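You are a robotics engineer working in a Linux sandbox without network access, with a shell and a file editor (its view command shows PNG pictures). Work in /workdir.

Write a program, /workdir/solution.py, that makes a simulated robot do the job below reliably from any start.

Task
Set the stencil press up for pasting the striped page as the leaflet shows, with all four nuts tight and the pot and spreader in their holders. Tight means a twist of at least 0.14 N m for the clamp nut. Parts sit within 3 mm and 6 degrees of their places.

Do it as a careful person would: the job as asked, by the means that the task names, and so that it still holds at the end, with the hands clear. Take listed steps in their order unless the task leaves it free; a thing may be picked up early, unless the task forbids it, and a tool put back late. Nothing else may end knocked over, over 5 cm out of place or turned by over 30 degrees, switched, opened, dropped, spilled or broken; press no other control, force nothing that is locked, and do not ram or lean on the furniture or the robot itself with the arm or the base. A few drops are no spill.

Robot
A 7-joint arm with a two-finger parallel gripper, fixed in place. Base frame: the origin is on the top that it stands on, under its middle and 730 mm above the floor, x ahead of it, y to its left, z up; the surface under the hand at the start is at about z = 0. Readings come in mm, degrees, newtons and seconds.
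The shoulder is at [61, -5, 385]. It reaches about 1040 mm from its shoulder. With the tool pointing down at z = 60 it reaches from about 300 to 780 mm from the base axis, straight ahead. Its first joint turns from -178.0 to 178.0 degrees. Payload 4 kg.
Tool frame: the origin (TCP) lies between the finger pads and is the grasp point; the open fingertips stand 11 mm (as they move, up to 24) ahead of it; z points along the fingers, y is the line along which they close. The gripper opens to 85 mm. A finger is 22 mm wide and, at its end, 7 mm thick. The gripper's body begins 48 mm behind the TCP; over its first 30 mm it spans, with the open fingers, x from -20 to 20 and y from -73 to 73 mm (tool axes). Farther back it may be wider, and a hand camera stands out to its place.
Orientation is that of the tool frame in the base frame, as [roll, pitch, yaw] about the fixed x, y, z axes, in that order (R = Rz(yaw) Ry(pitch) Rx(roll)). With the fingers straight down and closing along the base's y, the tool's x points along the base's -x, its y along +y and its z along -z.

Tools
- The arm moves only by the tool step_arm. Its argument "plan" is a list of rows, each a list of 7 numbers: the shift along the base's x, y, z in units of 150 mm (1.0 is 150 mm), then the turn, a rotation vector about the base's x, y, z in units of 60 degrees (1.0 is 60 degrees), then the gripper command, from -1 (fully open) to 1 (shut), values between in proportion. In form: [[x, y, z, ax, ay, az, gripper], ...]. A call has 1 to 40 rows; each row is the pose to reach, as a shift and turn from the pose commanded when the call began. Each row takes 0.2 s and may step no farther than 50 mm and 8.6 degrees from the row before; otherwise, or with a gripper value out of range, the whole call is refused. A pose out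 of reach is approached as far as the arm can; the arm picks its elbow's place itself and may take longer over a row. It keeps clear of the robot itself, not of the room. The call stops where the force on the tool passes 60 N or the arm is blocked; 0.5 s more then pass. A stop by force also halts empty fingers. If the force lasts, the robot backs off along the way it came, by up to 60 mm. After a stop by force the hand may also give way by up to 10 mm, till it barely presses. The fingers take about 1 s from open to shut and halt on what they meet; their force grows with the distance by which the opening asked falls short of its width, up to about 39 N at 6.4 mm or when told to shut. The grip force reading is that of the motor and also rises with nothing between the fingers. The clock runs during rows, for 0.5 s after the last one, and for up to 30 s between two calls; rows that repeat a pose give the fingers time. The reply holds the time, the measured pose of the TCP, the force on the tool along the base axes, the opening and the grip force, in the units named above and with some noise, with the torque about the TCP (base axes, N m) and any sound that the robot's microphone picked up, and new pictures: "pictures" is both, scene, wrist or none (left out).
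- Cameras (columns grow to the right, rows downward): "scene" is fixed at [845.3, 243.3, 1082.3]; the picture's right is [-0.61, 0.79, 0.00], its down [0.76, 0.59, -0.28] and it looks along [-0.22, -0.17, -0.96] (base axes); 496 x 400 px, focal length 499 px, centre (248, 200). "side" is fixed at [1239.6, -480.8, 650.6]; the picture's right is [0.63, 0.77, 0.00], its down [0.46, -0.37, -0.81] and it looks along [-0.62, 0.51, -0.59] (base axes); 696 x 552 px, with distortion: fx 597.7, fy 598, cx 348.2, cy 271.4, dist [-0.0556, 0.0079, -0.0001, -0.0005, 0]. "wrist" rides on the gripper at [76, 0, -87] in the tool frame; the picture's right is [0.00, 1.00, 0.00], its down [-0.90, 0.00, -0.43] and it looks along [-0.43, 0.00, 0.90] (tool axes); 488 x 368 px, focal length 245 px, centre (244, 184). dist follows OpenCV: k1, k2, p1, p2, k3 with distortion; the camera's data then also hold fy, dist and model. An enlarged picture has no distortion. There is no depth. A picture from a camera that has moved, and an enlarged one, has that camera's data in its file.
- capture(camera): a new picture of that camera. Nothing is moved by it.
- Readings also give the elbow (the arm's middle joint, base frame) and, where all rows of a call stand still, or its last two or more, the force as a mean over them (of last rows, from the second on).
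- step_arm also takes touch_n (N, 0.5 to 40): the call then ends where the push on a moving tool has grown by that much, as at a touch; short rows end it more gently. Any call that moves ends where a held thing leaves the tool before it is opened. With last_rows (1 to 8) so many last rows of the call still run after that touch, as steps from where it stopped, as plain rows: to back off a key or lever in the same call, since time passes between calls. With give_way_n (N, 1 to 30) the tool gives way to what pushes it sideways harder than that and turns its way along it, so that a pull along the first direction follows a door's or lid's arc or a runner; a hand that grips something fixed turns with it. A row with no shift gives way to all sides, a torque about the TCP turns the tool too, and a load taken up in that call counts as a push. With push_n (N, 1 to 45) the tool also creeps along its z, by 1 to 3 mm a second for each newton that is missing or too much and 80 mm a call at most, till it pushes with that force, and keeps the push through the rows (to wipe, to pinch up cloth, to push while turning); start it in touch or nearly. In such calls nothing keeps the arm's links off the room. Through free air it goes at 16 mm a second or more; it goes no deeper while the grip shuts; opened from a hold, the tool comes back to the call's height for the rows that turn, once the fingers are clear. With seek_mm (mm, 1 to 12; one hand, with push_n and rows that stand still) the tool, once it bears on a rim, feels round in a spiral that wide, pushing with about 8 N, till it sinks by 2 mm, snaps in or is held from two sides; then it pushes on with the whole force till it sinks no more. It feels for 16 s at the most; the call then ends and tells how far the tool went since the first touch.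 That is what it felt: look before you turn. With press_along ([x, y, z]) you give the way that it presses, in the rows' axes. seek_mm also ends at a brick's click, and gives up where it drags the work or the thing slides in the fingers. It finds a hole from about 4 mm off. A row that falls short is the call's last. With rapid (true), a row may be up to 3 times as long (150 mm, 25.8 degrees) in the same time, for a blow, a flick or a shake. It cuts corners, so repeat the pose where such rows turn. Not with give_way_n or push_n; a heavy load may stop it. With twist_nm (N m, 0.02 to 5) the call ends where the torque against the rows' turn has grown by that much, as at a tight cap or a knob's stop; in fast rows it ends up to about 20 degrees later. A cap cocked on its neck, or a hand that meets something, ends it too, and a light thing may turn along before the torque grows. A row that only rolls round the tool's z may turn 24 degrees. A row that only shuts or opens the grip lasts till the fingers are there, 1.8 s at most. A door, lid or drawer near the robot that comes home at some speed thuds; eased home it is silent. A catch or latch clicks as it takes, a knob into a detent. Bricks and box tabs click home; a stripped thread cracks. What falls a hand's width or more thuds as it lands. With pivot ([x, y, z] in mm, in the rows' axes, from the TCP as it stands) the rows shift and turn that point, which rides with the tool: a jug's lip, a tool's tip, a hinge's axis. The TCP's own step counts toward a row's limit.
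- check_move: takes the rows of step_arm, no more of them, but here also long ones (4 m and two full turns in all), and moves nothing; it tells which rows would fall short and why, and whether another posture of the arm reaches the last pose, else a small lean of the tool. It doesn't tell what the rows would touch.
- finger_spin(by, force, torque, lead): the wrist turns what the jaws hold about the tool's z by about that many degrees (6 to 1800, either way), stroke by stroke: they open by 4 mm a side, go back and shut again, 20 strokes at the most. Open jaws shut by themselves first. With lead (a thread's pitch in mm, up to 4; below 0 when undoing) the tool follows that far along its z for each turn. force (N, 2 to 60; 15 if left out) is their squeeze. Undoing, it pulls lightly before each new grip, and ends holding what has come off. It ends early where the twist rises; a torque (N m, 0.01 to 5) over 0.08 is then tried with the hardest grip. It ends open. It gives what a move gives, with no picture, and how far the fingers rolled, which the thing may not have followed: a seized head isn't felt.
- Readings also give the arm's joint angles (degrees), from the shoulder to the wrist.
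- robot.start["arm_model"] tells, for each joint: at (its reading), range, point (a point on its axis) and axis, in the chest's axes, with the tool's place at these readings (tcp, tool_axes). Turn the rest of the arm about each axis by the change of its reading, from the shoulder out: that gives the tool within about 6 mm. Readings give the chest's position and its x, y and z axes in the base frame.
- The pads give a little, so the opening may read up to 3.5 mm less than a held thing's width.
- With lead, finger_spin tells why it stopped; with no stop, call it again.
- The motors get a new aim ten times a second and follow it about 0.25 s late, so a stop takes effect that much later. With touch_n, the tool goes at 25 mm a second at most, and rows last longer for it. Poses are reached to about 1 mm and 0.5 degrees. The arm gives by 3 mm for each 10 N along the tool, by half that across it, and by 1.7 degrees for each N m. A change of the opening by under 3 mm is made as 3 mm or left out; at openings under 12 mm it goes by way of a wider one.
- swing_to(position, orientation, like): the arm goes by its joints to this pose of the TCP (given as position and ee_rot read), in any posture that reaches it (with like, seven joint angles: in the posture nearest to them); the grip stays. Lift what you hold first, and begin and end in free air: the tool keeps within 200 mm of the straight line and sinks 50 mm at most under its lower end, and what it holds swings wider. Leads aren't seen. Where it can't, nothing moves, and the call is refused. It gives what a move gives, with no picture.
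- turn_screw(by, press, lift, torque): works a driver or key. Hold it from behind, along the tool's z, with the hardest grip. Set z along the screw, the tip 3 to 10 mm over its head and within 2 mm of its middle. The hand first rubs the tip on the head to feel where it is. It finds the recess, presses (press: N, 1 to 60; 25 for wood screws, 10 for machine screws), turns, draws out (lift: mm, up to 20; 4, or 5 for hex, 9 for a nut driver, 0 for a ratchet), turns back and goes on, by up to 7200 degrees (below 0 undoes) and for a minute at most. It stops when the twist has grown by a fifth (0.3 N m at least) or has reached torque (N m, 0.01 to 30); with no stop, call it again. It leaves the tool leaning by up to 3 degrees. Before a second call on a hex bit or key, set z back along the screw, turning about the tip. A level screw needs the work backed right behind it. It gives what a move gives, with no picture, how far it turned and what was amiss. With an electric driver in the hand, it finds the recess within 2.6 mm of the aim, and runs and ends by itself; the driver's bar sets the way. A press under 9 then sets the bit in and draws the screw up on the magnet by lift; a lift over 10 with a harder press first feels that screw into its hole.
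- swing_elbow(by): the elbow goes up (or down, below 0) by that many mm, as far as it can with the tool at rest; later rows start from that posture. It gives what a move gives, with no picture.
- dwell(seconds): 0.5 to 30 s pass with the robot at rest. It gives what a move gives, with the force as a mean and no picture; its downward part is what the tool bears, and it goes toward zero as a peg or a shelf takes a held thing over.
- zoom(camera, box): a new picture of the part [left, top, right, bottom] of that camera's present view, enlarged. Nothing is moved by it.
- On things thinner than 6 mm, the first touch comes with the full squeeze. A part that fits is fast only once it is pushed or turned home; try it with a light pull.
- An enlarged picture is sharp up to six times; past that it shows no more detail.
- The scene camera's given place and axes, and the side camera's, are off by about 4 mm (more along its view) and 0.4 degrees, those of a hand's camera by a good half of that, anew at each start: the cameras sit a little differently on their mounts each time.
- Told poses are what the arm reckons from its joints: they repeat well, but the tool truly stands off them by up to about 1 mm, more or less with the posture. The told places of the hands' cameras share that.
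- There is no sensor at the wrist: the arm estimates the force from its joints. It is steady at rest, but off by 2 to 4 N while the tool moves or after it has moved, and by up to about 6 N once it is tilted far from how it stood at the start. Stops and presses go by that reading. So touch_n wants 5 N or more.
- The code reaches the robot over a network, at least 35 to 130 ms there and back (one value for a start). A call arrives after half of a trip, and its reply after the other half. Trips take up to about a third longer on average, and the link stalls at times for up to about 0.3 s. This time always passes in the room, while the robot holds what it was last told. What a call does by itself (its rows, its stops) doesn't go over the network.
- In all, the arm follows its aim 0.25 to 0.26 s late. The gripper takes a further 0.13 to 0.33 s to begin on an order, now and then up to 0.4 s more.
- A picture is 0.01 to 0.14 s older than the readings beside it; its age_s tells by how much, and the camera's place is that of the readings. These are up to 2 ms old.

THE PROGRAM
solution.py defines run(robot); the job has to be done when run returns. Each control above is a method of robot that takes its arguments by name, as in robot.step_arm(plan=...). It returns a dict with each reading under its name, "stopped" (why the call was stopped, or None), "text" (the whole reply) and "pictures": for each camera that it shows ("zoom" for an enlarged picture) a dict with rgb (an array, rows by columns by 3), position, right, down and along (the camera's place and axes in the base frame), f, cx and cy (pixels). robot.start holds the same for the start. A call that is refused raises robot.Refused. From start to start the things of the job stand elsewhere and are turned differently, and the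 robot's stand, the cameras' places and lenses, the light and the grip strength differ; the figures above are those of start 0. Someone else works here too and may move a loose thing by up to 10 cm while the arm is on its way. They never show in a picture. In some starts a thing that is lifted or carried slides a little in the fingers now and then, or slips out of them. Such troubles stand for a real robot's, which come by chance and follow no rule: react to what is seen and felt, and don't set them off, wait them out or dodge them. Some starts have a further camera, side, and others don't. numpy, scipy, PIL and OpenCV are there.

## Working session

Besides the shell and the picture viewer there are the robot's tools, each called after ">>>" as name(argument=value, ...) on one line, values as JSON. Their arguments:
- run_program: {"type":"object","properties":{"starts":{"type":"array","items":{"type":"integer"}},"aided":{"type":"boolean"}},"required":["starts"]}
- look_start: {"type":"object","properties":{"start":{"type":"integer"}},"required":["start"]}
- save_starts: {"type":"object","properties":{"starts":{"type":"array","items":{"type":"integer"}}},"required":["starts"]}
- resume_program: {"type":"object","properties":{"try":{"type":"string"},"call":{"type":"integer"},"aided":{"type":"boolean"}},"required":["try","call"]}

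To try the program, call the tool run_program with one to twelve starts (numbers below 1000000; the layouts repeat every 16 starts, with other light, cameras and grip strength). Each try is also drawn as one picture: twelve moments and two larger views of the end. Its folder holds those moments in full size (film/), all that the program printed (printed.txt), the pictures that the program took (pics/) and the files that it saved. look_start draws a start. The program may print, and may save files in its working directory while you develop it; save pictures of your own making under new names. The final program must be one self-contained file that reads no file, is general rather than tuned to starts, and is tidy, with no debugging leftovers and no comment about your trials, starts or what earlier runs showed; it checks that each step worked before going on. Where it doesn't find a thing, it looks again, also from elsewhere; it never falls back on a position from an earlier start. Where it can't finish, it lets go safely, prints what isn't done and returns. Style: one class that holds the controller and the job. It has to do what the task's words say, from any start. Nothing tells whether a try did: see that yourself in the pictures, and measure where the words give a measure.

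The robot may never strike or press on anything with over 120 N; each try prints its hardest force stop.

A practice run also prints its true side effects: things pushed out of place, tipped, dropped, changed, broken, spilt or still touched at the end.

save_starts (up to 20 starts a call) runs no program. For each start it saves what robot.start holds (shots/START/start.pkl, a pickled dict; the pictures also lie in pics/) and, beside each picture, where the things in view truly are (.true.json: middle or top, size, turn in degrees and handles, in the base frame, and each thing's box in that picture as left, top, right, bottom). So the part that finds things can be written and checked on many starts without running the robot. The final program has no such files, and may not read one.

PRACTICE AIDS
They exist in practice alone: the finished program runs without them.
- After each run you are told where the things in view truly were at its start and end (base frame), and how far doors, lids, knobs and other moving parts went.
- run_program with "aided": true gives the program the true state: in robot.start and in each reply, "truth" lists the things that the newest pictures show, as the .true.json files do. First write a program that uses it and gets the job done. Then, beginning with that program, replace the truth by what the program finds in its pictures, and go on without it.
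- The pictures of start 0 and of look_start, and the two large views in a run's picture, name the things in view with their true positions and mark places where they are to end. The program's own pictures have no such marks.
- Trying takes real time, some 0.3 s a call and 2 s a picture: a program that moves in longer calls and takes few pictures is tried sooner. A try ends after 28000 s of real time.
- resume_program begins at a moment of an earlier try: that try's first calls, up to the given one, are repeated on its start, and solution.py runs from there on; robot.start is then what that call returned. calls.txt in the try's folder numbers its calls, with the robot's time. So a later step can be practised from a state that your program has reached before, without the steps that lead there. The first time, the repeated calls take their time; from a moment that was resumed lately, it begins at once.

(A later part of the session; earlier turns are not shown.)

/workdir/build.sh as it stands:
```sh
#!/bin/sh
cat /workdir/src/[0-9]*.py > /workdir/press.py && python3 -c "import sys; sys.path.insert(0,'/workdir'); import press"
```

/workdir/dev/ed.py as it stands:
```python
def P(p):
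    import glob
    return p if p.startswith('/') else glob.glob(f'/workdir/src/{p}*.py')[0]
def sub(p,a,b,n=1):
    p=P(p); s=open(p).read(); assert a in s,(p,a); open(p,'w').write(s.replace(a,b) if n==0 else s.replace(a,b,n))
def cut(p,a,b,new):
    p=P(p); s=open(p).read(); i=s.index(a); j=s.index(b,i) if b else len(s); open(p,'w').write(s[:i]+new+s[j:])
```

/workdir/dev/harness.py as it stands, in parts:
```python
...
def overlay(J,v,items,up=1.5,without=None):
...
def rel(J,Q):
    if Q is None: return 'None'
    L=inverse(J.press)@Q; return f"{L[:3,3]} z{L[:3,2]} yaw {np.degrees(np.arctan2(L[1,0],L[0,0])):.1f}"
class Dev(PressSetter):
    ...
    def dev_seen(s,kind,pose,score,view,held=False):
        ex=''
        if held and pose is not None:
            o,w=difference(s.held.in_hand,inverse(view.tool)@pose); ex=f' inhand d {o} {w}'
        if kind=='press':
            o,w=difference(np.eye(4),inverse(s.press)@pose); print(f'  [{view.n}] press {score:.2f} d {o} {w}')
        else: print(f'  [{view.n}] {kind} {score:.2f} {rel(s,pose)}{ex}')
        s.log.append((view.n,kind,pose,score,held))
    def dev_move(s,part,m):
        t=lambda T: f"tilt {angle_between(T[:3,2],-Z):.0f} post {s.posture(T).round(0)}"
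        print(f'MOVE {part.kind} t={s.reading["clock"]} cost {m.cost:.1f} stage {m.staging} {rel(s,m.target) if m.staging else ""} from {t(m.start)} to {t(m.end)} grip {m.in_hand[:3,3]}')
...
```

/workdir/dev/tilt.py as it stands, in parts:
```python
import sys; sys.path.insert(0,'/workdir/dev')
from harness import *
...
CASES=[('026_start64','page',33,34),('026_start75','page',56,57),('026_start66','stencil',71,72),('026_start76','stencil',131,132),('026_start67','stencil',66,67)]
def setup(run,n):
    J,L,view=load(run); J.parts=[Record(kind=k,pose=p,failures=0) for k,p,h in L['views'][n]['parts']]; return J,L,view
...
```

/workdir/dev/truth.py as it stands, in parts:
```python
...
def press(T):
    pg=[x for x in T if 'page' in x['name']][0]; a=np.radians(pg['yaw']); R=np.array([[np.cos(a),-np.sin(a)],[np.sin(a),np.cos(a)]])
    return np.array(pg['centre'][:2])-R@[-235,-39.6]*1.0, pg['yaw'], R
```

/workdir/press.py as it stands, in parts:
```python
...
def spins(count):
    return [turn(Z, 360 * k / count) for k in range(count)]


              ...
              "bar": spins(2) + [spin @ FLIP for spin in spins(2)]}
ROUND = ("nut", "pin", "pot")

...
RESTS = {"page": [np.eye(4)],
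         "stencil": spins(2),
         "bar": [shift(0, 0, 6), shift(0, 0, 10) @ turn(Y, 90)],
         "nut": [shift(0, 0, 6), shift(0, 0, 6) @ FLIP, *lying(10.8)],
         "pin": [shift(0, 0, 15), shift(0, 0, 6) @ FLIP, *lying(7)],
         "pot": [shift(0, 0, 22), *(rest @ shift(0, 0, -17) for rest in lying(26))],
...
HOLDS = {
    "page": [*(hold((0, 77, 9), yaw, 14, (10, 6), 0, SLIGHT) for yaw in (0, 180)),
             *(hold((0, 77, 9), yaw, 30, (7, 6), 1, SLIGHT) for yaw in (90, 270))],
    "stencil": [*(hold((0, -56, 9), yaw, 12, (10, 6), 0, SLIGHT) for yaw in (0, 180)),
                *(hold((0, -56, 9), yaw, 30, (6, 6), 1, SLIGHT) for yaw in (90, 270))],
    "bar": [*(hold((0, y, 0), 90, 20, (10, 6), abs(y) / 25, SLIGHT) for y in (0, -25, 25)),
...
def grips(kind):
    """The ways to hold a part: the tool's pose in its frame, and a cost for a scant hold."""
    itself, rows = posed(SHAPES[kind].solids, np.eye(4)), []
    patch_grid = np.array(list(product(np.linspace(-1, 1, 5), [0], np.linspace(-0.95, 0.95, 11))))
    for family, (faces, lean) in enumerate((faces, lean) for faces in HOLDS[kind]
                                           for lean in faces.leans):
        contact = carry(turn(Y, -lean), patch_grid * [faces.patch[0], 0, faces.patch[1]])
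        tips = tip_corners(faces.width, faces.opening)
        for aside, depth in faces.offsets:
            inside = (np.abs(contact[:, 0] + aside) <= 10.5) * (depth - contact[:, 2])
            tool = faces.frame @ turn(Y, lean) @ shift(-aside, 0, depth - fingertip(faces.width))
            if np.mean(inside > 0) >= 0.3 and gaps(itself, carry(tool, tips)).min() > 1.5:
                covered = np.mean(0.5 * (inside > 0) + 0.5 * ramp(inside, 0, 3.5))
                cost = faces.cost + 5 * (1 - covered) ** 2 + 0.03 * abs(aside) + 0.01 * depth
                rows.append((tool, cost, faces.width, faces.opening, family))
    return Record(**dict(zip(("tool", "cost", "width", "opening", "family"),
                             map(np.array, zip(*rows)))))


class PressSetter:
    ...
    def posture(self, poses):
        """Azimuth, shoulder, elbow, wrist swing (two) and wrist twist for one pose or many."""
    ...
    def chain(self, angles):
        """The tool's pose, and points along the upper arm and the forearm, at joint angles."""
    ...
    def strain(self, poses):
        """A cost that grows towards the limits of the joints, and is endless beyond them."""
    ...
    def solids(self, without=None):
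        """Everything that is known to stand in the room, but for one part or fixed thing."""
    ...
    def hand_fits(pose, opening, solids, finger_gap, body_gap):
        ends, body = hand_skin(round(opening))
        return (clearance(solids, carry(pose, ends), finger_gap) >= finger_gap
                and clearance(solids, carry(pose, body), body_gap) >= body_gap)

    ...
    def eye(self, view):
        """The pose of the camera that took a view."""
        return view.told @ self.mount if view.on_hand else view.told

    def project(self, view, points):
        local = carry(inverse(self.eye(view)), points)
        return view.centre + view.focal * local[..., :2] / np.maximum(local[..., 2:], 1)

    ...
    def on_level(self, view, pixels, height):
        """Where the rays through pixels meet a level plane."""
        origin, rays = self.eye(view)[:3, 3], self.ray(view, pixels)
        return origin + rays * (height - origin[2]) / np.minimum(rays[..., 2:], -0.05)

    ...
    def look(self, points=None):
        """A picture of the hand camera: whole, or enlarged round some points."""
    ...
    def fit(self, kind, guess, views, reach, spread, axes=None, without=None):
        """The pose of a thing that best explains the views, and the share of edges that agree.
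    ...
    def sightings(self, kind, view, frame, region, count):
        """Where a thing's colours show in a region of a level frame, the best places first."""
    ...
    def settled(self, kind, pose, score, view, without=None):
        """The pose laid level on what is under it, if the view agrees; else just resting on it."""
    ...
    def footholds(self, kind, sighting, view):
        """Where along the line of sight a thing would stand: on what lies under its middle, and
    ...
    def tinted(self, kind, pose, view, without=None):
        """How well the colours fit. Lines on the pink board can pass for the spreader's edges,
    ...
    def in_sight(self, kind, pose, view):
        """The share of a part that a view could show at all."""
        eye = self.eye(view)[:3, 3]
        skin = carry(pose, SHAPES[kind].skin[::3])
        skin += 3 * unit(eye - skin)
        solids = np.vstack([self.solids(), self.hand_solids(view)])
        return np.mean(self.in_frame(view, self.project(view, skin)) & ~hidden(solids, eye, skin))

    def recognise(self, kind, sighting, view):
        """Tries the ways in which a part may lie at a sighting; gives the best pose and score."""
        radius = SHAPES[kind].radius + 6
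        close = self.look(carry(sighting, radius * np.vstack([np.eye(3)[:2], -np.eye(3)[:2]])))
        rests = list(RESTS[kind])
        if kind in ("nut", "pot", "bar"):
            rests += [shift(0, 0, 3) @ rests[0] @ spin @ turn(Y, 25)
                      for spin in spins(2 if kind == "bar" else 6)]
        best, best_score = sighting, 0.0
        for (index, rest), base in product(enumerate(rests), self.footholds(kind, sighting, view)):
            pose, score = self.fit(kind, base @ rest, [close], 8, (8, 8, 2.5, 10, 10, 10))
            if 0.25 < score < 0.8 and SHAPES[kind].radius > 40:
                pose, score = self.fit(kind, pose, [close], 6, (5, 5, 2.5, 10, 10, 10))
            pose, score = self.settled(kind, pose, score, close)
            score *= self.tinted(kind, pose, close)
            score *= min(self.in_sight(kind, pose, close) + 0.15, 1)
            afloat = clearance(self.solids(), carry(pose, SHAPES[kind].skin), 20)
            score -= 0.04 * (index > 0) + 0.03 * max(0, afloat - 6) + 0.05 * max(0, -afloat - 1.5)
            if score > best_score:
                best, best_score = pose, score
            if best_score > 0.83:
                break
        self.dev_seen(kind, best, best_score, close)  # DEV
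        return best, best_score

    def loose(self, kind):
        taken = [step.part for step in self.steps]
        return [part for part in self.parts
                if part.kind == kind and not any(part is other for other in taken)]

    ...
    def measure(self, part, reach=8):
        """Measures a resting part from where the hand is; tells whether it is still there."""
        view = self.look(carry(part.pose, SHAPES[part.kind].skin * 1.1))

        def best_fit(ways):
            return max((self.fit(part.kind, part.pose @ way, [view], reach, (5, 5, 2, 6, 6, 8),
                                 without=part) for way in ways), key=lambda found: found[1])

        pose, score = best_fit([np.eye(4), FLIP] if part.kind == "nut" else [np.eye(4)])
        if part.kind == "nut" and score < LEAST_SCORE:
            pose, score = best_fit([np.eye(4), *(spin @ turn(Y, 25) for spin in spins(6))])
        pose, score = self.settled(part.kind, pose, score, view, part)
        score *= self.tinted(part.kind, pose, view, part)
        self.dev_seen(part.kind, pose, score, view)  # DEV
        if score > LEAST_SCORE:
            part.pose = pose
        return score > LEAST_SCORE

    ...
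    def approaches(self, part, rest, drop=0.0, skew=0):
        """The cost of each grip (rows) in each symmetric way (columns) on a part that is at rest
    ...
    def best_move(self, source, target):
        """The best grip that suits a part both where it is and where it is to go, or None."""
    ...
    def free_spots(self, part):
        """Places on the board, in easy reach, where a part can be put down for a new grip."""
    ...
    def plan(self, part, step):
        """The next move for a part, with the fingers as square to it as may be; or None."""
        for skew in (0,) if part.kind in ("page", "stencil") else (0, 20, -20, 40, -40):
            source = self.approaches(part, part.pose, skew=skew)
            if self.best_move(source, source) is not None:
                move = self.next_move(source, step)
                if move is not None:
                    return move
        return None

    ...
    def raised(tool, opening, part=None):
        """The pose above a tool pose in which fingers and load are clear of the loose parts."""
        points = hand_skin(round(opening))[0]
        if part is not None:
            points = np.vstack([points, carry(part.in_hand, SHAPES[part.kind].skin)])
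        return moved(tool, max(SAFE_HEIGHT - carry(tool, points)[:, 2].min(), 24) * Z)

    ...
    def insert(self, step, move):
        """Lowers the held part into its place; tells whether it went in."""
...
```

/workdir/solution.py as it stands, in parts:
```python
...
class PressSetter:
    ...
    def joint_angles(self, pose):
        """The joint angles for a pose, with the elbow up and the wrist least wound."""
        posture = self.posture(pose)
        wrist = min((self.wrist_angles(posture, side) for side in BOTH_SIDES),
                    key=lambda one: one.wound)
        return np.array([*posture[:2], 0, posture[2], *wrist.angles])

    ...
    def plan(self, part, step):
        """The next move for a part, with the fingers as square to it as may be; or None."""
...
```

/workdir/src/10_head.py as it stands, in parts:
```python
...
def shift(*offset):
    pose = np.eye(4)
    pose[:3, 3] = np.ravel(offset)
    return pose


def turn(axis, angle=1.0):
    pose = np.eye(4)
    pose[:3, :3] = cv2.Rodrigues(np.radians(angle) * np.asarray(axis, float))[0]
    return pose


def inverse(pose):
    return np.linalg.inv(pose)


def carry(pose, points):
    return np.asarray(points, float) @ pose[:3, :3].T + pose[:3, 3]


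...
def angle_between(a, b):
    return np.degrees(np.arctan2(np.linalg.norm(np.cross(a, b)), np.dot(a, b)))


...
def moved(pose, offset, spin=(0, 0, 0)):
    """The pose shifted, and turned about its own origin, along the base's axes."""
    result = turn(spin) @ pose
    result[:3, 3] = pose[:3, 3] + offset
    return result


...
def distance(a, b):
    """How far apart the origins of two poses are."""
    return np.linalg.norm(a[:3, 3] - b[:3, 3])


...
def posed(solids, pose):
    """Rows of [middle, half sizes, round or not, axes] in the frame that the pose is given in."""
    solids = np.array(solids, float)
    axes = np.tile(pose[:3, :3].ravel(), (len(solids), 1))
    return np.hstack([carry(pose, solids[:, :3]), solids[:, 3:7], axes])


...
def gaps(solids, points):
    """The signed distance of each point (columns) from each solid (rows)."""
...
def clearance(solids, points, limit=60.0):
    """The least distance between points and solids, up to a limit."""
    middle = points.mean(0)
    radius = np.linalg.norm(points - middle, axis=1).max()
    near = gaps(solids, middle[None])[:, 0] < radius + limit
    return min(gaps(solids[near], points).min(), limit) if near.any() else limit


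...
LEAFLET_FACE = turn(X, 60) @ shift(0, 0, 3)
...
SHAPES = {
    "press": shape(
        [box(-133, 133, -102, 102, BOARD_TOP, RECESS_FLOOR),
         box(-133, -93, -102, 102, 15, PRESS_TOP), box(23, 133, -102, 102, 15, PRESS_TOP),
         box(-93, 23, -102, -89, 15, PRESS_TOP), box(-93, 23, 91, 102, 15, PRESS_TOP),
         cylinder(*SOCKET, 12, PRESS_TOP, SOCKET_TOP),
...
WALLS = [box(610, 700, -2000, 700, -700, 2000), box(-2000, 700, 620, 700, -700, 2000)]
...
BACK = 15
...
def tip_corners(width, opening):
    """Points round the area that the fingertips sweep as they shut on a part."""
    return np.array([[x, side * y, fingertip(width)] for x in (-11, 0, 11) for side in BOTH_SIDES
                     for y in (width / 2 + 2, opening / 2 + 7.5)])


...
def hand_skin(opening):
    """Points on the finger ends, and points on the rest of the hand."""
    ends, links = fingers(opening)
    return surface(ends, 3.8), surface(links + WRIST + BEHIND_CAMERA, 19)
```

View /workdir/tmp/va.png

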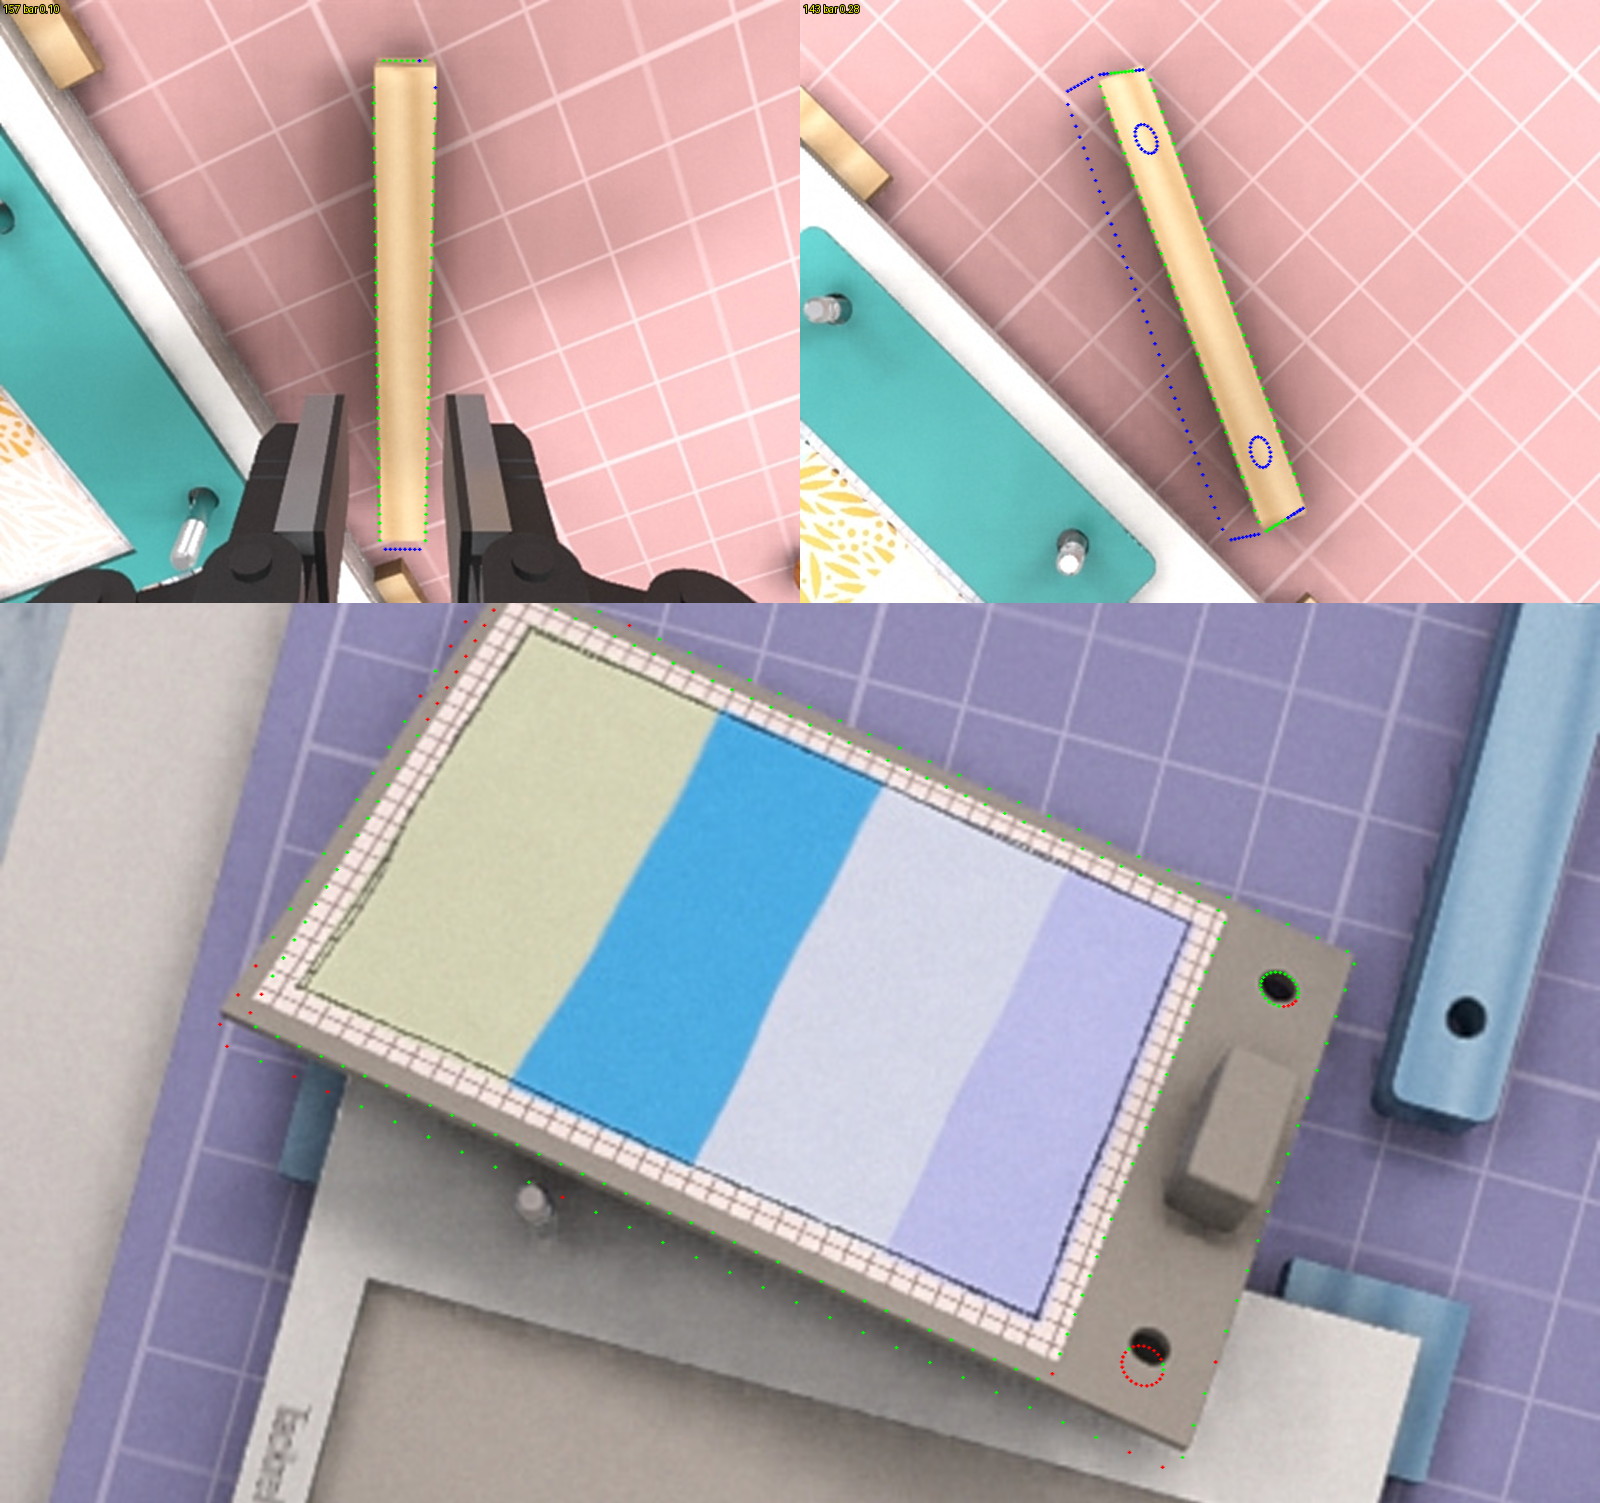

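```bash
cd /workdir && cat > tmp/e.py <<'E'
import sys; sys.path.insert(0,'/workdir/dev')
from ed import *
cut('40','    def recognise(','    def loose(','''    def refit(self, kind, pose, score, view, without=None):
        """Fits a long part anew from beside a doubtful pose: parallel edges are easily mistaken."""
        for aside in (4 * X, -4 * X, 4 * Y, -4 * Y, 10 * X, -10 * X):
            if 0.25 < score < 0.85 and SHAPES[kind].radius > 40:
                other = self.fit(kind, pose @ shift(aside), [view], 4, (5, 5, 3, 10, 10, 10),
                                 without=without)
                pose, score = max((pose, score), other, key=lambda found: found[1])
        return pose, score

    def guesses(self, kind, sighting, view):
        """The ways in which a part may lie at a sighting, the usual ones first, each with the
        reach and the spread for a fit."""
        rests = list(RESTS[kind])
        if kind in ("nut", "pot", "bar"):
            rests += [shift(0, 0, 3) @ rests[0] @ spin @ turn(Y, 25)
                      for spin in spins(2 if kind == "bar" else 6)]
        for rest, base in product(rests, self.footholds(kind, sighting, view)):
            yield base @ rest, 8, (8, 8, 2.5, 10, 10, 10)
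        if kind in PLATES:
            # A plate may lean on the press or on its studs.
            middle = self.on_level(view, self.project(view, sighting[:3, 3]), 36)
            base = moved(sighting, middle - sighting[:3, 3])
            for spin, rest in product(spins(3), rests):
                yield base @ spin @ turn(Y, 15) @ inverse(spin) @ rest, 22, (15, 15, 20, 20, 20, 10)

    def recognise(self, kind, sighting, view):
        """Tries the ways in which a part may lie at a sighting; gives the best pose and score."""
        radius = SHAPES[kind].radius + 6
        close = self.look(carry(sighting, radius * np.vstack([np.eye(3)[:2], -np.eye(3)[:2]])))
        usual = RESTS[kind][0][2, :3]
        best, best_score = sighting, 0.0
        for guess, reach, spread in self.guesses(kind, sighting, view):
            pose, score = self.refit(kind, *self.fit(kind, guess, [close], reach, spread), close)
            pose, score = self.settled(kind, pose, score, close)
            score *= self.tinted(kind, pose, close)
            score *= min(self.in_sight(kind, pose, close) + 0.15, 1)
            afloat = clearance(self.solids(), carry(pose, SHAPES[kind].skin), 20)
            score -= 0.03 * max(0, afloat - 6) + 0.05 * max(0, -afloat - 1.5)
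            score -= 0.04 * (angle_between(guess[2, :3], usual) > 1)
            if score > best_score:
                best, best_score = pose, score
            # A stencil that is taken the wrong way round fits nearly as well.
            if best_score > 0.83 and kind != "stencil":
                break
        self.dev_seen(kind, best, best_score, close)  # DEV
        return best, best_score

''')
sub('17','ROUND = ("nut", "pin", "pot")','ROUND, PLATES = ("nut", "pin", "pot"), ("page", "stencil")')
sub('50','part.kind in ("page", "stencil")','part.kind in PLATES')
sub('40','''        pose, score = self.settled(part.kind, pose, score, view, part)
''','''        pose, score = self.refit(part.kind, pose, score, view, part)
        pose, score = self.settled(part.kind, pose, score, view, part)
''')
E
python3 tmp/e.py; ./build.sh; cat > dev/reco.py <<'E'
import sys; sys.path.insert(0,'/workdir/dev')
from tilt import *
import io,contextlib
C=CASES+[('026_start77','bar',142,143),('026_start77','bar',151,152),('026_start77','bar',155,156),('026_start69','spreader',152,153),('026_start69','spreader',157,158),('026_start69','spreader',166,168)]
for run,kind,a,b in C:
    J,L,view=setup(run,a); v,c=view(a),view(b); J.look=lambda pts=None:c
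    with contextlib.redirect_stdout(io.StringIO()): S=J.sightings(kind,v,J.press,(-400,400,-215,330),8)
    old=[e for e in L['log'] if e[0]==b][0]
    s=min(S[:3],key=lambda s:distance(s,old[2])); t=time.time()
    print(run,rel(J,s),'old %.2f'%old[3]); J.recognise(kind,s,v); print('     ',round(time.time()-t,1))
J,L,view=setup('026_start77',157); c=view(157); J.look=lambda pts=None:c
p=min((p for p in J.parts if p.kind=='bar'),key=lambda p:distance(p.pose,c.tool)); J.measure(p)
cv2.imwrite('/workdir/tmp/v.png',overlay(J,c,[('bar',p.pose)],2.5)[...,::-1])
E
python3 dev/reco.py
```

```text
026_start64 [-166.  -26.   11.] z[ 0. -0.  1.] yaw -12.0 old 0.29
  [34] page 0.83 [-163.9   -21.3    29.13] z[-0.37  0.06  0.93] yaw -9.2
      0.9
026_start75 [-130.  -53.   11.] z[0. 0. 1.] yaw -4.0 old 0.46
  [57] page 0.91 [-132.96  -49.03   35.61] z[-0.49  0.    0.87] yaw -0.0
      0.7
026_start66 [ 23. -53.  11.] z[ 0. -0.  1.] yaw 176.0 old 0.21
  [72] stencil 0.88 [ 21.94 -43.12  43.37] z[-0.24 -0.    0.97] yaw 1.6
      2.3
026_start76 [ 29. -50.  11.] z[ 0. -0.  1.] yaw 172.0 old 0.21
  [132] stencil 0.88 [ 26.23 -40.49  43.38] z[-0.24  0.01  0.97] yaw -1.2
      2.2
026_start67 [143. -62.  11.] z[0. 0. 1.] yaw 8.0 old 0.30
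  [67] stencil 0.89 [144.38 -60.31  31.63] z[ 0.17 -0.14  0.97] yaw 9.1
      1.3
026_start77 [-178.    3.   16.] z[-0.  0.  1.] yaw 155.0 old 0.28
  [143] bar 0.86 [-178.13    2.56   19.63] z[-0.91  0.42 -0.02] yaw 30.0
      0.4
026_start77 [-176.    5.   16.] z[-0.  0.  1.] yaw 155.0 old 0.64
  [152] bar 0.85 [-178.17    2.73   18.93] z[-0.91  0.42 -0.  ] yaw -112.4
      0.3
026_start77 [-176.    3.   16.] z[-0.  0.  1.] yaw 155.0 old 0.75
  [156] bar 0.83 [-177.28    2.72   17.98] z[-0.91  0.42 -0.  ] yaw -74.7
      0.4
026_start69 [153.5 -33.5  18. ] z[-0. -0.  1.] yaw 96.0 old 0.45
  [153] spreader 0.93 [146.81 -33.47  13.66] z[ 0.01  1.   -0.  ] yaw 179.7
      0.2
026_start69 [149.  64.  18.] z[-0. -0.  1.] yaw -90.0 old 0.06
  [158] spreader 0.31 [146.18  63.53  13.65] z[ 0.02 -1.    0.  ] yaw 1.1
      0.2
026_start69 [155. -32.  18.] z[-0. -0.  1.] yaw 96.0 old 0.40
  [168] spreader 0.48 [144.93 -33.52  13.66] z[-0.06  1.   -0.  ] yaw -176.5
      0.3
  [157] bar 0.86 [-178.06    2.1    19.87] z[-0.91  0.42  0.02] yaw -148.5
```

```bash
cd /workdir && cat > tmp/t.py <<'E'
import sys; sys.path.insert(0,'/workdir/dev')
from tilt import *
import io,contextlib
for run,kind,a,b in CASES+[('026_start69','spreader',152,153)]:
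    J,L,view=setup(run,a); v,c=view(a),view(b); J.look=lambda pts=None:c; J.tool=v.tool; J.angles=J.joint_angles(v.tool)
    with contextlib.redirect_stdout(io.StringIO()): S=J.sightings(kind,v,J.press,(-400,400,-215,330),8)
    p,s=J.recognise(kind,S[0],v); part=Record(kind=kind,pose=p,failures=0); J.parts.append(part)
    t=time.time(); m=J.plan(part,[s for s in J.steps if s.kind==kind][0])
    print(m) if m is None else J.dev_move(part,m); print(round(time.time()-t,1))
E
python3 tmp/t.py; cp dev/drop.py solution.py
```

```text
  [34] page 0.83 [-163.9   -21.3    29.13] z[-0.37  0.06  0.93] yaw -9.2
MOVE page t=0.0 cost 2.5 stage False  from tilt 22 post [-18.  77.  39. -19.  80.  44.] to tilt 0 post [-5. 54. 98. -0. 28. 50.] grip [77.   -0.   28.38]
0.4
  [57] page 0.91 [-132.96  -49.03   35.61] z[-0.49  0.    0.87] yaw -0.0
MOVE page t=0.0 cost 2.3 stage False  from tilt 29 post [ 13.  52. 133. -28. -11.  78.] to tilt 0 post [ 53.  50. 113.  -0.  18.  37.] grip [ 0.   77.   30.07]
0.1
  [72] stencil 0.88 [ 21.94 -43.12  43.37] z[-0.24 -0.    0.97] yaw 1.6
MOVE stencil t=0.0 cost 3.3 stage False  from tilt 24 post [-18.  66.  65. -25.  59. -33.] to tilt 20 post [-16.  65.  70. -12.  62. -33.] grip [-49.54   0.    47.99]
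0.4
  [132] stencil 0.88 [ 26.23 -40.49  43.38] z[-0.24  0.01  0.97] yaw -1.2
MOVE stencil t=0.0 cost 3.4 stage False  from tilt 24 post [-18.  65.  68. -25.  56. -35.] to tilt 20 post [-16.  65.  70. -12.  62. -33.] grip [-49.54   0.    47.99]
0.1
  [67] stencil 0.89 [144.38 -60.31  31.63] z[ 0.17 -0.14  0.97] yaw 9.1
None
0.0
  [153] spreader 0.93 [146.81 -33.47  13.66] z[ 0.01  1.   -0.  ] yaw 179.7
None
2.1
```

```bash
cd /workdir && cat > tmp/t.py <<'E'
import sys; sys.path.insert(0,'/workdir/dev')
from tilt import *
import io,contextlib
run,kind,a,b=CASES[4]
J,L,view=setup(run,a); v,c=view(a),view(b); J.look=lambda pts=None:c; J.tool=v.tool; J.angles=J.joint_angles(v.tool)
with contextlib.redirect_stdout(io.StringIO()): S=J.sightings(kind,v,J.press,(-400,400,-215,330),8)
p,s=J.recognise(kind,S[0],v); part=Record(kind=kind,pose=p,failures=0); J.parts.append(part)
print(carry(p,(0,-56,9)), J.shoulder)
o=J.approaches(part,p); T=grips(kind)
for f in np.unique(T.family):
    i=np.flatnonzero(T.family==f)[0]; t=o.tools[i,0]
    print(f,o.costs[T.family==f].min(),J.strain(t).round(1),J.posture(t).round(0),round(angle_between(t[:3,2],-Z)))
E
python3 tmp/t.py
```

```text
  [67] stencil 0.89 [144.38 -60.31  31.63] z[ 0.17 -0.14  0.97] yaw 9.1
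[601.41 521.92  31.02] [ 59.6   0.  384.7]
0 inf inf [ 58. 104.   0.  94.  90. 105.] 69
1 inf inf [ 56. 101.   0.  78. 100.  94.] 59
2 inf inf [ 55.  98.   0.  61. 105.  84.] 49
3 inf inf [ 53.  96.   0.  46. 108.  76.] 40
4 inf inf [ 50.  94.   0.  30. 108.  68.] 30
5 inf inf [ 48.  93.   0.  16. 105.  61.] 21
6 inf inf [ 44.  92.   0.   2. 101.  55.] 13
7 inf inf [ 41.  92.   0. -11.  95.  50.] 10
8 inf inf [ 38.  92.   0. -23.  88.  45.] 15
9 inf inf [ 34.  94.   0. -34.  79.  40.] 23
10 2.5818527801986413 1.8 [ 30.  84.  28. -39.  55.  43.] 33
11 2.7598550355004963 0.8 [ 27.  83.  38. -47.  41.  43.] 42
12 3.8717948066296595 0.9 [ 24.  84.  43. -55.  29.  43.] 52
13 4.895415252196228 1.5 [  24.   84.   43.  -55.   29. -137.] 52
14 3.7856810869579673 1.5 [  27.   83.   38.  -47.   41. -137.] 42
15 3.6184260461617233 2.4 [  30.   84.   28.  -39.   55. -137.] 33
16 inf inf [  34.   94.    0.  -34.   79. -140.] 23
17 inf inf [  38.   92.    0.  -23.   88. -135.] 15
18 inf inf [  41.   92.    0.  -11.   95. -130.] 10
19 inf inf [  44.   92.    0.    2.  101. -125.] 13
20 inf inf [  48.   93.    0.   16.  105. -119.] 21
21 inf inf [  50.   94.    0.   30.  108. -112.] 30
22 inf inf [  53.   96.    0.   46.  108. -104.] 40
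23 inf inf [ 55.  98.   0.  61. 105. -96.] 49
24 inf inf [ 56. 101.   0.  78. 100. -86.] 59
25 inf inf [ 58. 104.   0.  94.  90. -75.] 69
26 4.4988514841627865 1.3 [ 61.  75.  70.  42.   3. 146.] 51
27 3.3801622443267973 1.2 [ 58.  73.  63.  35.  17. 148.] 41
28 2.5036313358347444 1.2 [ 55.  74.  53.  29.  33. 149.] 31
29 2.0688371686953473 1.3 [ 53.  77.  39.  23.  52. 150.] 22
30 inf inf [ 50.  92.   0.  20.  83. 153.] 13
31 inf inf [ 47.  92.   0.  11.  93. 149.] 9
32 inf inf [ 44.  92.   0.   2. 101. 145.] 13
33 inf inf [ 42.  93.   0.  -8. 108. 141.] 22
34 inf inf [ 40.  94.   0. -19. 114. 135.] 31
35 inf inf [ 38.  96.   0. -31. 118. 129.] 41
36 inf inf [ 37.  98.   0. -45. 121. 122.] 50
37 inf inf [ 36. 100.   0. -61. 120. 113.] 60
38 inf inf [ 35. 103.   0. -79. 116. 101.] 70
39 inf inf [ 35. 103.   0. -79. 116. -79.] 70
40 inf inf [ 36. 100.   0. -61. 120. -67.] 60
41 inf inf [ 37.  98.   0. -45. 121. -58.] 50
42 inf inf [ 38.  96.   0. -31. 118. -51.] 41
43 inf inf [ 40.  94.   0. -19. 114. -45.] 31
44 inf inf [ 42.  93.   0.  -8. 108. -39.] 22
45 inf inf [ 44.  92.   0.   2. 101. -35.] 13
46 inf inf [ 47.  92.   0.  11.  93. -31.] 9
47 inf inf [ 50.  92.   0.  20.  83. -27.] 13
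48 1.033940301182396 0.3 [ 53.  77.  39.  23.  52. -30.] 22
49 1.4917012054235144 0.2 [ 55.  74.  53.  29.  33. -31.] 31
50 2.3739168077797888 0.3 [ 58.  73.  63.  35.  17. -32.] 41
51 3.510333118067732 0.5 [ 61.  75.  70.  42.   3. -34.] 51
```

```bash
cd /workdir && cat >> tmp/t.py <<'E'
print('----')
m=J.best_move(o,o); print(m and m.cost)
st=[s for s in J.steps if s.kind==kind][0]
g=J.approaches(part,J.press@st.place)
print([(int(f),round(float(g.costs[T.family==f].min()),1)) for f in np.unique(T.family) if np.isfinite(g.costs[T.family==f].min())])
print(list(J.free_spots(part)), [(q.kind,rel(J,q.pose)[:26]) for q in J.parts])
E
python3 tmp/t.py | sed -n '/----/,$p'
```

```text
----
None
[(3, 2.0), (4, 0.6), (5, 0.2), (6, 0.1), (7, 0.2), (8, 0.6), (9, 1.3), (10, 2.3), (11, 3.5), (12, 5.1), (13, 5.7), (14, 4.2), (15, 2.9), (16, 2.0), (17, 1.4), (18, 1.0), (19, 0.9), (20, 1.0), (21, 1.4), (22, 2.7), (26, 5.5), (27, 4.0), (28, 2.9), (29, 2.1), (30, 1.5), (31, 1.2), (32, 1.1), (33, 1.2), (34, 1.6), (43, 0.9), (44, 0.4), (45, 0.2), (46, 0.3), (47, 0.7), (48, 1.3), (49, 2.2), (50, 3.4), (51, 5.0)]
[array([[  1.  ,   0.  ,   0.  , 365.19],
       [  0.  ,   1.  ,   0.  , 708.84],
       [  0.  ,   0.  ,   1.  ,   8.18],
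       [  0.  ,   0.  ,   0.  ,   1.  ]])] [('pot', '[329.32 -84.29  29.88] z[0'), ('nut', '[-188.2   163.36   13.99] '), ('nut', '[-334.11   57.58   13.82] '), ('nut', '[-321.12  -31.43   13.84] '), ('nut', '[-382.08  117.56   13.82] '), ('pin', '[ 7.15 78.49 28.32] z[-0. '), ('bar', '[-366.16 -135.55   13.89] '), ('bar', '[-293.12  187.44   13.44] '), ('page', '[-34.3    0.25  19.85] z[-'), ('pin', '[-76.91  78.29  28.09] z[-'), ('stencil', '[144.38 -60.31  31.63] z[ ')]
```

```bash
cd /workdir && cat >> tmp/t.py <<'E'
print('=====')
o=J.approaches(part,p)
for f in (10,11,12,14,27,28,29,48,49,50,51):
    i=np.flatnonzero(T.family==f); i=i[o.costs[i,0].argmin()]; t=o.tools[i,0]; backed=t@shift(0,0,-BACK); ab=J.raised(backed,o.openings[i])
    arm=J.chain(J.joint_angles(t)); leaf=posed(SHAPES["leaflet"].solids, J.leaflet @ LEAFLET_FACE)
    print(f,J.strain(ab).round(1),round(gaps(leaf,arm.upper_arm).min()-68),round(gaps(leaf,arm.forearm).min()-68),round(gaps(posed(WALLS, J.press), arm.forearm).min() - 115),J.hand_fits(t,o.openings[i],np.vstack([o.solids,posed(SHAPES[kind].solids,p)]),.8,3))
print(rel(J,J.leaflet), carry(inverse(J.press),J.shoulder))
E
python3 tmp/t.py | sed -n '/=====/,$p'
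```

```text
=====
10 1.1 148 310 445 False
11 0.7 153 324 456 False
12 0.9 155 328 466 False
14 1.3 153 324 456 False
27 1.2 123 164 293 False
28 1.1 126 215 309 False
29 1.2 122 234 313 True
48 0.3 122 234 313 True
49 0.2 123 224 320 False
50 0.4 122 178 303 False
51 0.5 116 126 289 False
[ 30.98 229.6    0.  ] z[-0. -0.  1.] yaw -5.8 [-368.9   425.28  384.67]
```

```bash
cd /workdir && cat > tmp/t2.py <<'E'
import sys; sys.path.insert(0,'/workdir/dev')
from harness import *
for kind in HOLDS:
    t=time.time(); T=grips(kind); t1=time.time()-t; it=posed(SHAPES[kind].solids,np.eye(4)); t=time.time()
    c=np.array([gaps(it,carry(tool,hand_skin(round(op))[0])).min() for tool,op in zip(T.tool,T.opening)])
    print(kind,len(c),(c<.8).sum(),(c<1).sum(),round(t1,1),round(time.time()-t,1),len(set(T.family)),len(set(T.family[c>=.85])))
E
python3 tmp/t2.py
```

```text
page 1116 582 582 0.2 0.2 52 52
stencil 1280 670 672 0.3 0.2 52 52
bar 5040 0 0 0.4 0.5 78 78
nut 5281 0 0 0.4 1.0 73 73
pin 5042 0 0 0.4 1.0 101 101
pot 2730 0 0 0.2 0.3 36 36
spreader 9912 0 0 0.7 1.7 138 138
```

```bash
cd /workdir && cat > tmp/e.py <<'E'
import sys; sys.path.insert(0,'/workdir/dev')
from ed import *
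sub('17','''        tips = tip_corners(faces.width, faces.opening)
''','''        tips, ends = tip_corners(faces.width, faces.opening), hand_skin(faces.opening)[0]
''')
sub('17','''            if np.mean(inside > 0) >= 0.3 and gaps(itself, carry(tool, tips)).min() > 1.5:
''','''            if (np.mean(inside > 0) >= 0.3 and gaps(itself, carry(tool, tips)).min() > 1.5
                    and gaps(itself, carry(tool, ends)).min() > 0.85):
''')
E
python3 tmp/e.py; ./build.sh; python3 tmp/t.py | sed -n '/^----/,+1p'; sed -n 1,40p dev/mc.py
```

```text
----
4.696606629063597
import os; os.environ['OMP_NUM_THREADS']='1'; os.environ['OPENBLAS_NUM_THREADS']='1'
import sys; sys.path.insert(0,'/workdir/dev')
from sim import *
from multiprocessing import Pool
from scipy.optimize import minimize
def settle(J,kind,Q):
    pts=surface(SHAPES[kind].solids,2.0); I=inverse(J.press)
    def drop(a,full=False):
        R=turn([a[0],a[1],0])@shift(-Q[:3,3])@Q; p=carry(R,pts)+Q[:3,3]*[1,1,0]
        fl=np.where((np.abs(p[:,0])<400)&(p[:,1]>-140)&(p[:,1]<180),8,0); z=(fl-p[:,2]).max()
        return shift(Q[0,3],Q[1,3],z)@R if full else z
    a=np.zeros(2)
    for st in (2,1,.5):
        for _ in range(20):
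            c=[a+st*np.array([np.cos(t),np.sin(t)]) for t in np.arange(16)*np.pi/8]; z=[drop(x) for x in c]
            if min(z)<drop(a)-1e-3 and np.linalg.norm(a)<32: a=c[int(np.argmin(z))]
            else: break
    return J.press@drop(a,True)
def sample(seed,kind):
    r=np.random.default_rng(seed); J=world(int(r.integers(16)))
    J.leaflet=J.press@shift(r.uniform(-70,70),r.uniform(213,251),0)@turn(Z,r.uniform(-8,8))
    s=advance(J,kind,int(r.integers(sum(x.kind==kind for x in J.steps))))
    J.parts=[p for p in J.parts if p.kind!=kind or any(p is x.part for x in J.steps)]
    for _ in range(200):
        if kind in('bar','nut'): xy=(r.uniform(-418,-90 if kind=='nut' else -200),r.uniform(-155,200)) if r.random()<.5 else (r.uniform(-418,-200),r.uniform(120,200))
        elif kind=='pin': xy=(r.uniform(-290,205),r.uniform(125,215)) if r.random()<.8 else (r.uniform(155,205),r.uniform(-60,130))
        elif kind=='pot': xy=(r.uniform(185,345),r.uniform(-160,-55))
        elif kind in('page','stencil'):
            a=r.uniform(0,6.283); xy=np.array((-235,-40) if kind=='page' else (270,110))+r.uniform(0,105)*np.array([np.cos(a),np.sin(a)])
        else: xy=(r.uniform(-380,380),r.uniform(-130,170))
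        rest=RESTS[kind][0] if kind not in('pin','nut') or r.random()<.6 else RESTS[kind][int(r.choice([1,2]))]
        Q=settle(J,kind,shift(*xy,0)@turn(Z,r.uniform(-25,25) if kind in('page','stencil') else r.uniform(0,360))@rest) if kind!='pin' else J.press@shift(*xy,8*(xy[1]<180))@turn(Z,r.uniform(0,360))@rest
        if clearance(J.solids(),carry(Q,SHAPES[kind].skin)+[0,0,.6])>-.3 and clearance(J.solids(),carry(Q,SHAPES[kind].skin[:]*[1.25,1.08,1])+[0,0,6])>0: break
    part=Record(kind=kind,pose=Q,failures=0); J.parts.append(part); return J,part,s
def f(a):
    J,part,s=sample(*a); Q=part.pose; t=time.time(); c=chain(J,part,s)
    return a,c,f'base {Q[:3,3].round()} r {np.linalg.norm(Q[:2,3]-[60,0]):.0f} {rel(J,Q)} lf {(inverse(J.press)@J.leaflet)[:2,3].round()} {time.time()-t:.0f}s'
if __name__=='__main__':
    for kind in sys.argv[1].split(','):
        with Pool(os.cpu_count()) as p: R=p.map(f,[(k,kind) for k in range(int(sys.argv[2]))],1)
```

```bash
cd /workdir && timeout 500 python3 dev/mc.py page,stencil 30 2>&1 | tail -12; cp dev/drop.py solution.py
```

```text
page bad 0 of 30 staged 0
stencil bad 0 of 30 staged 0
```

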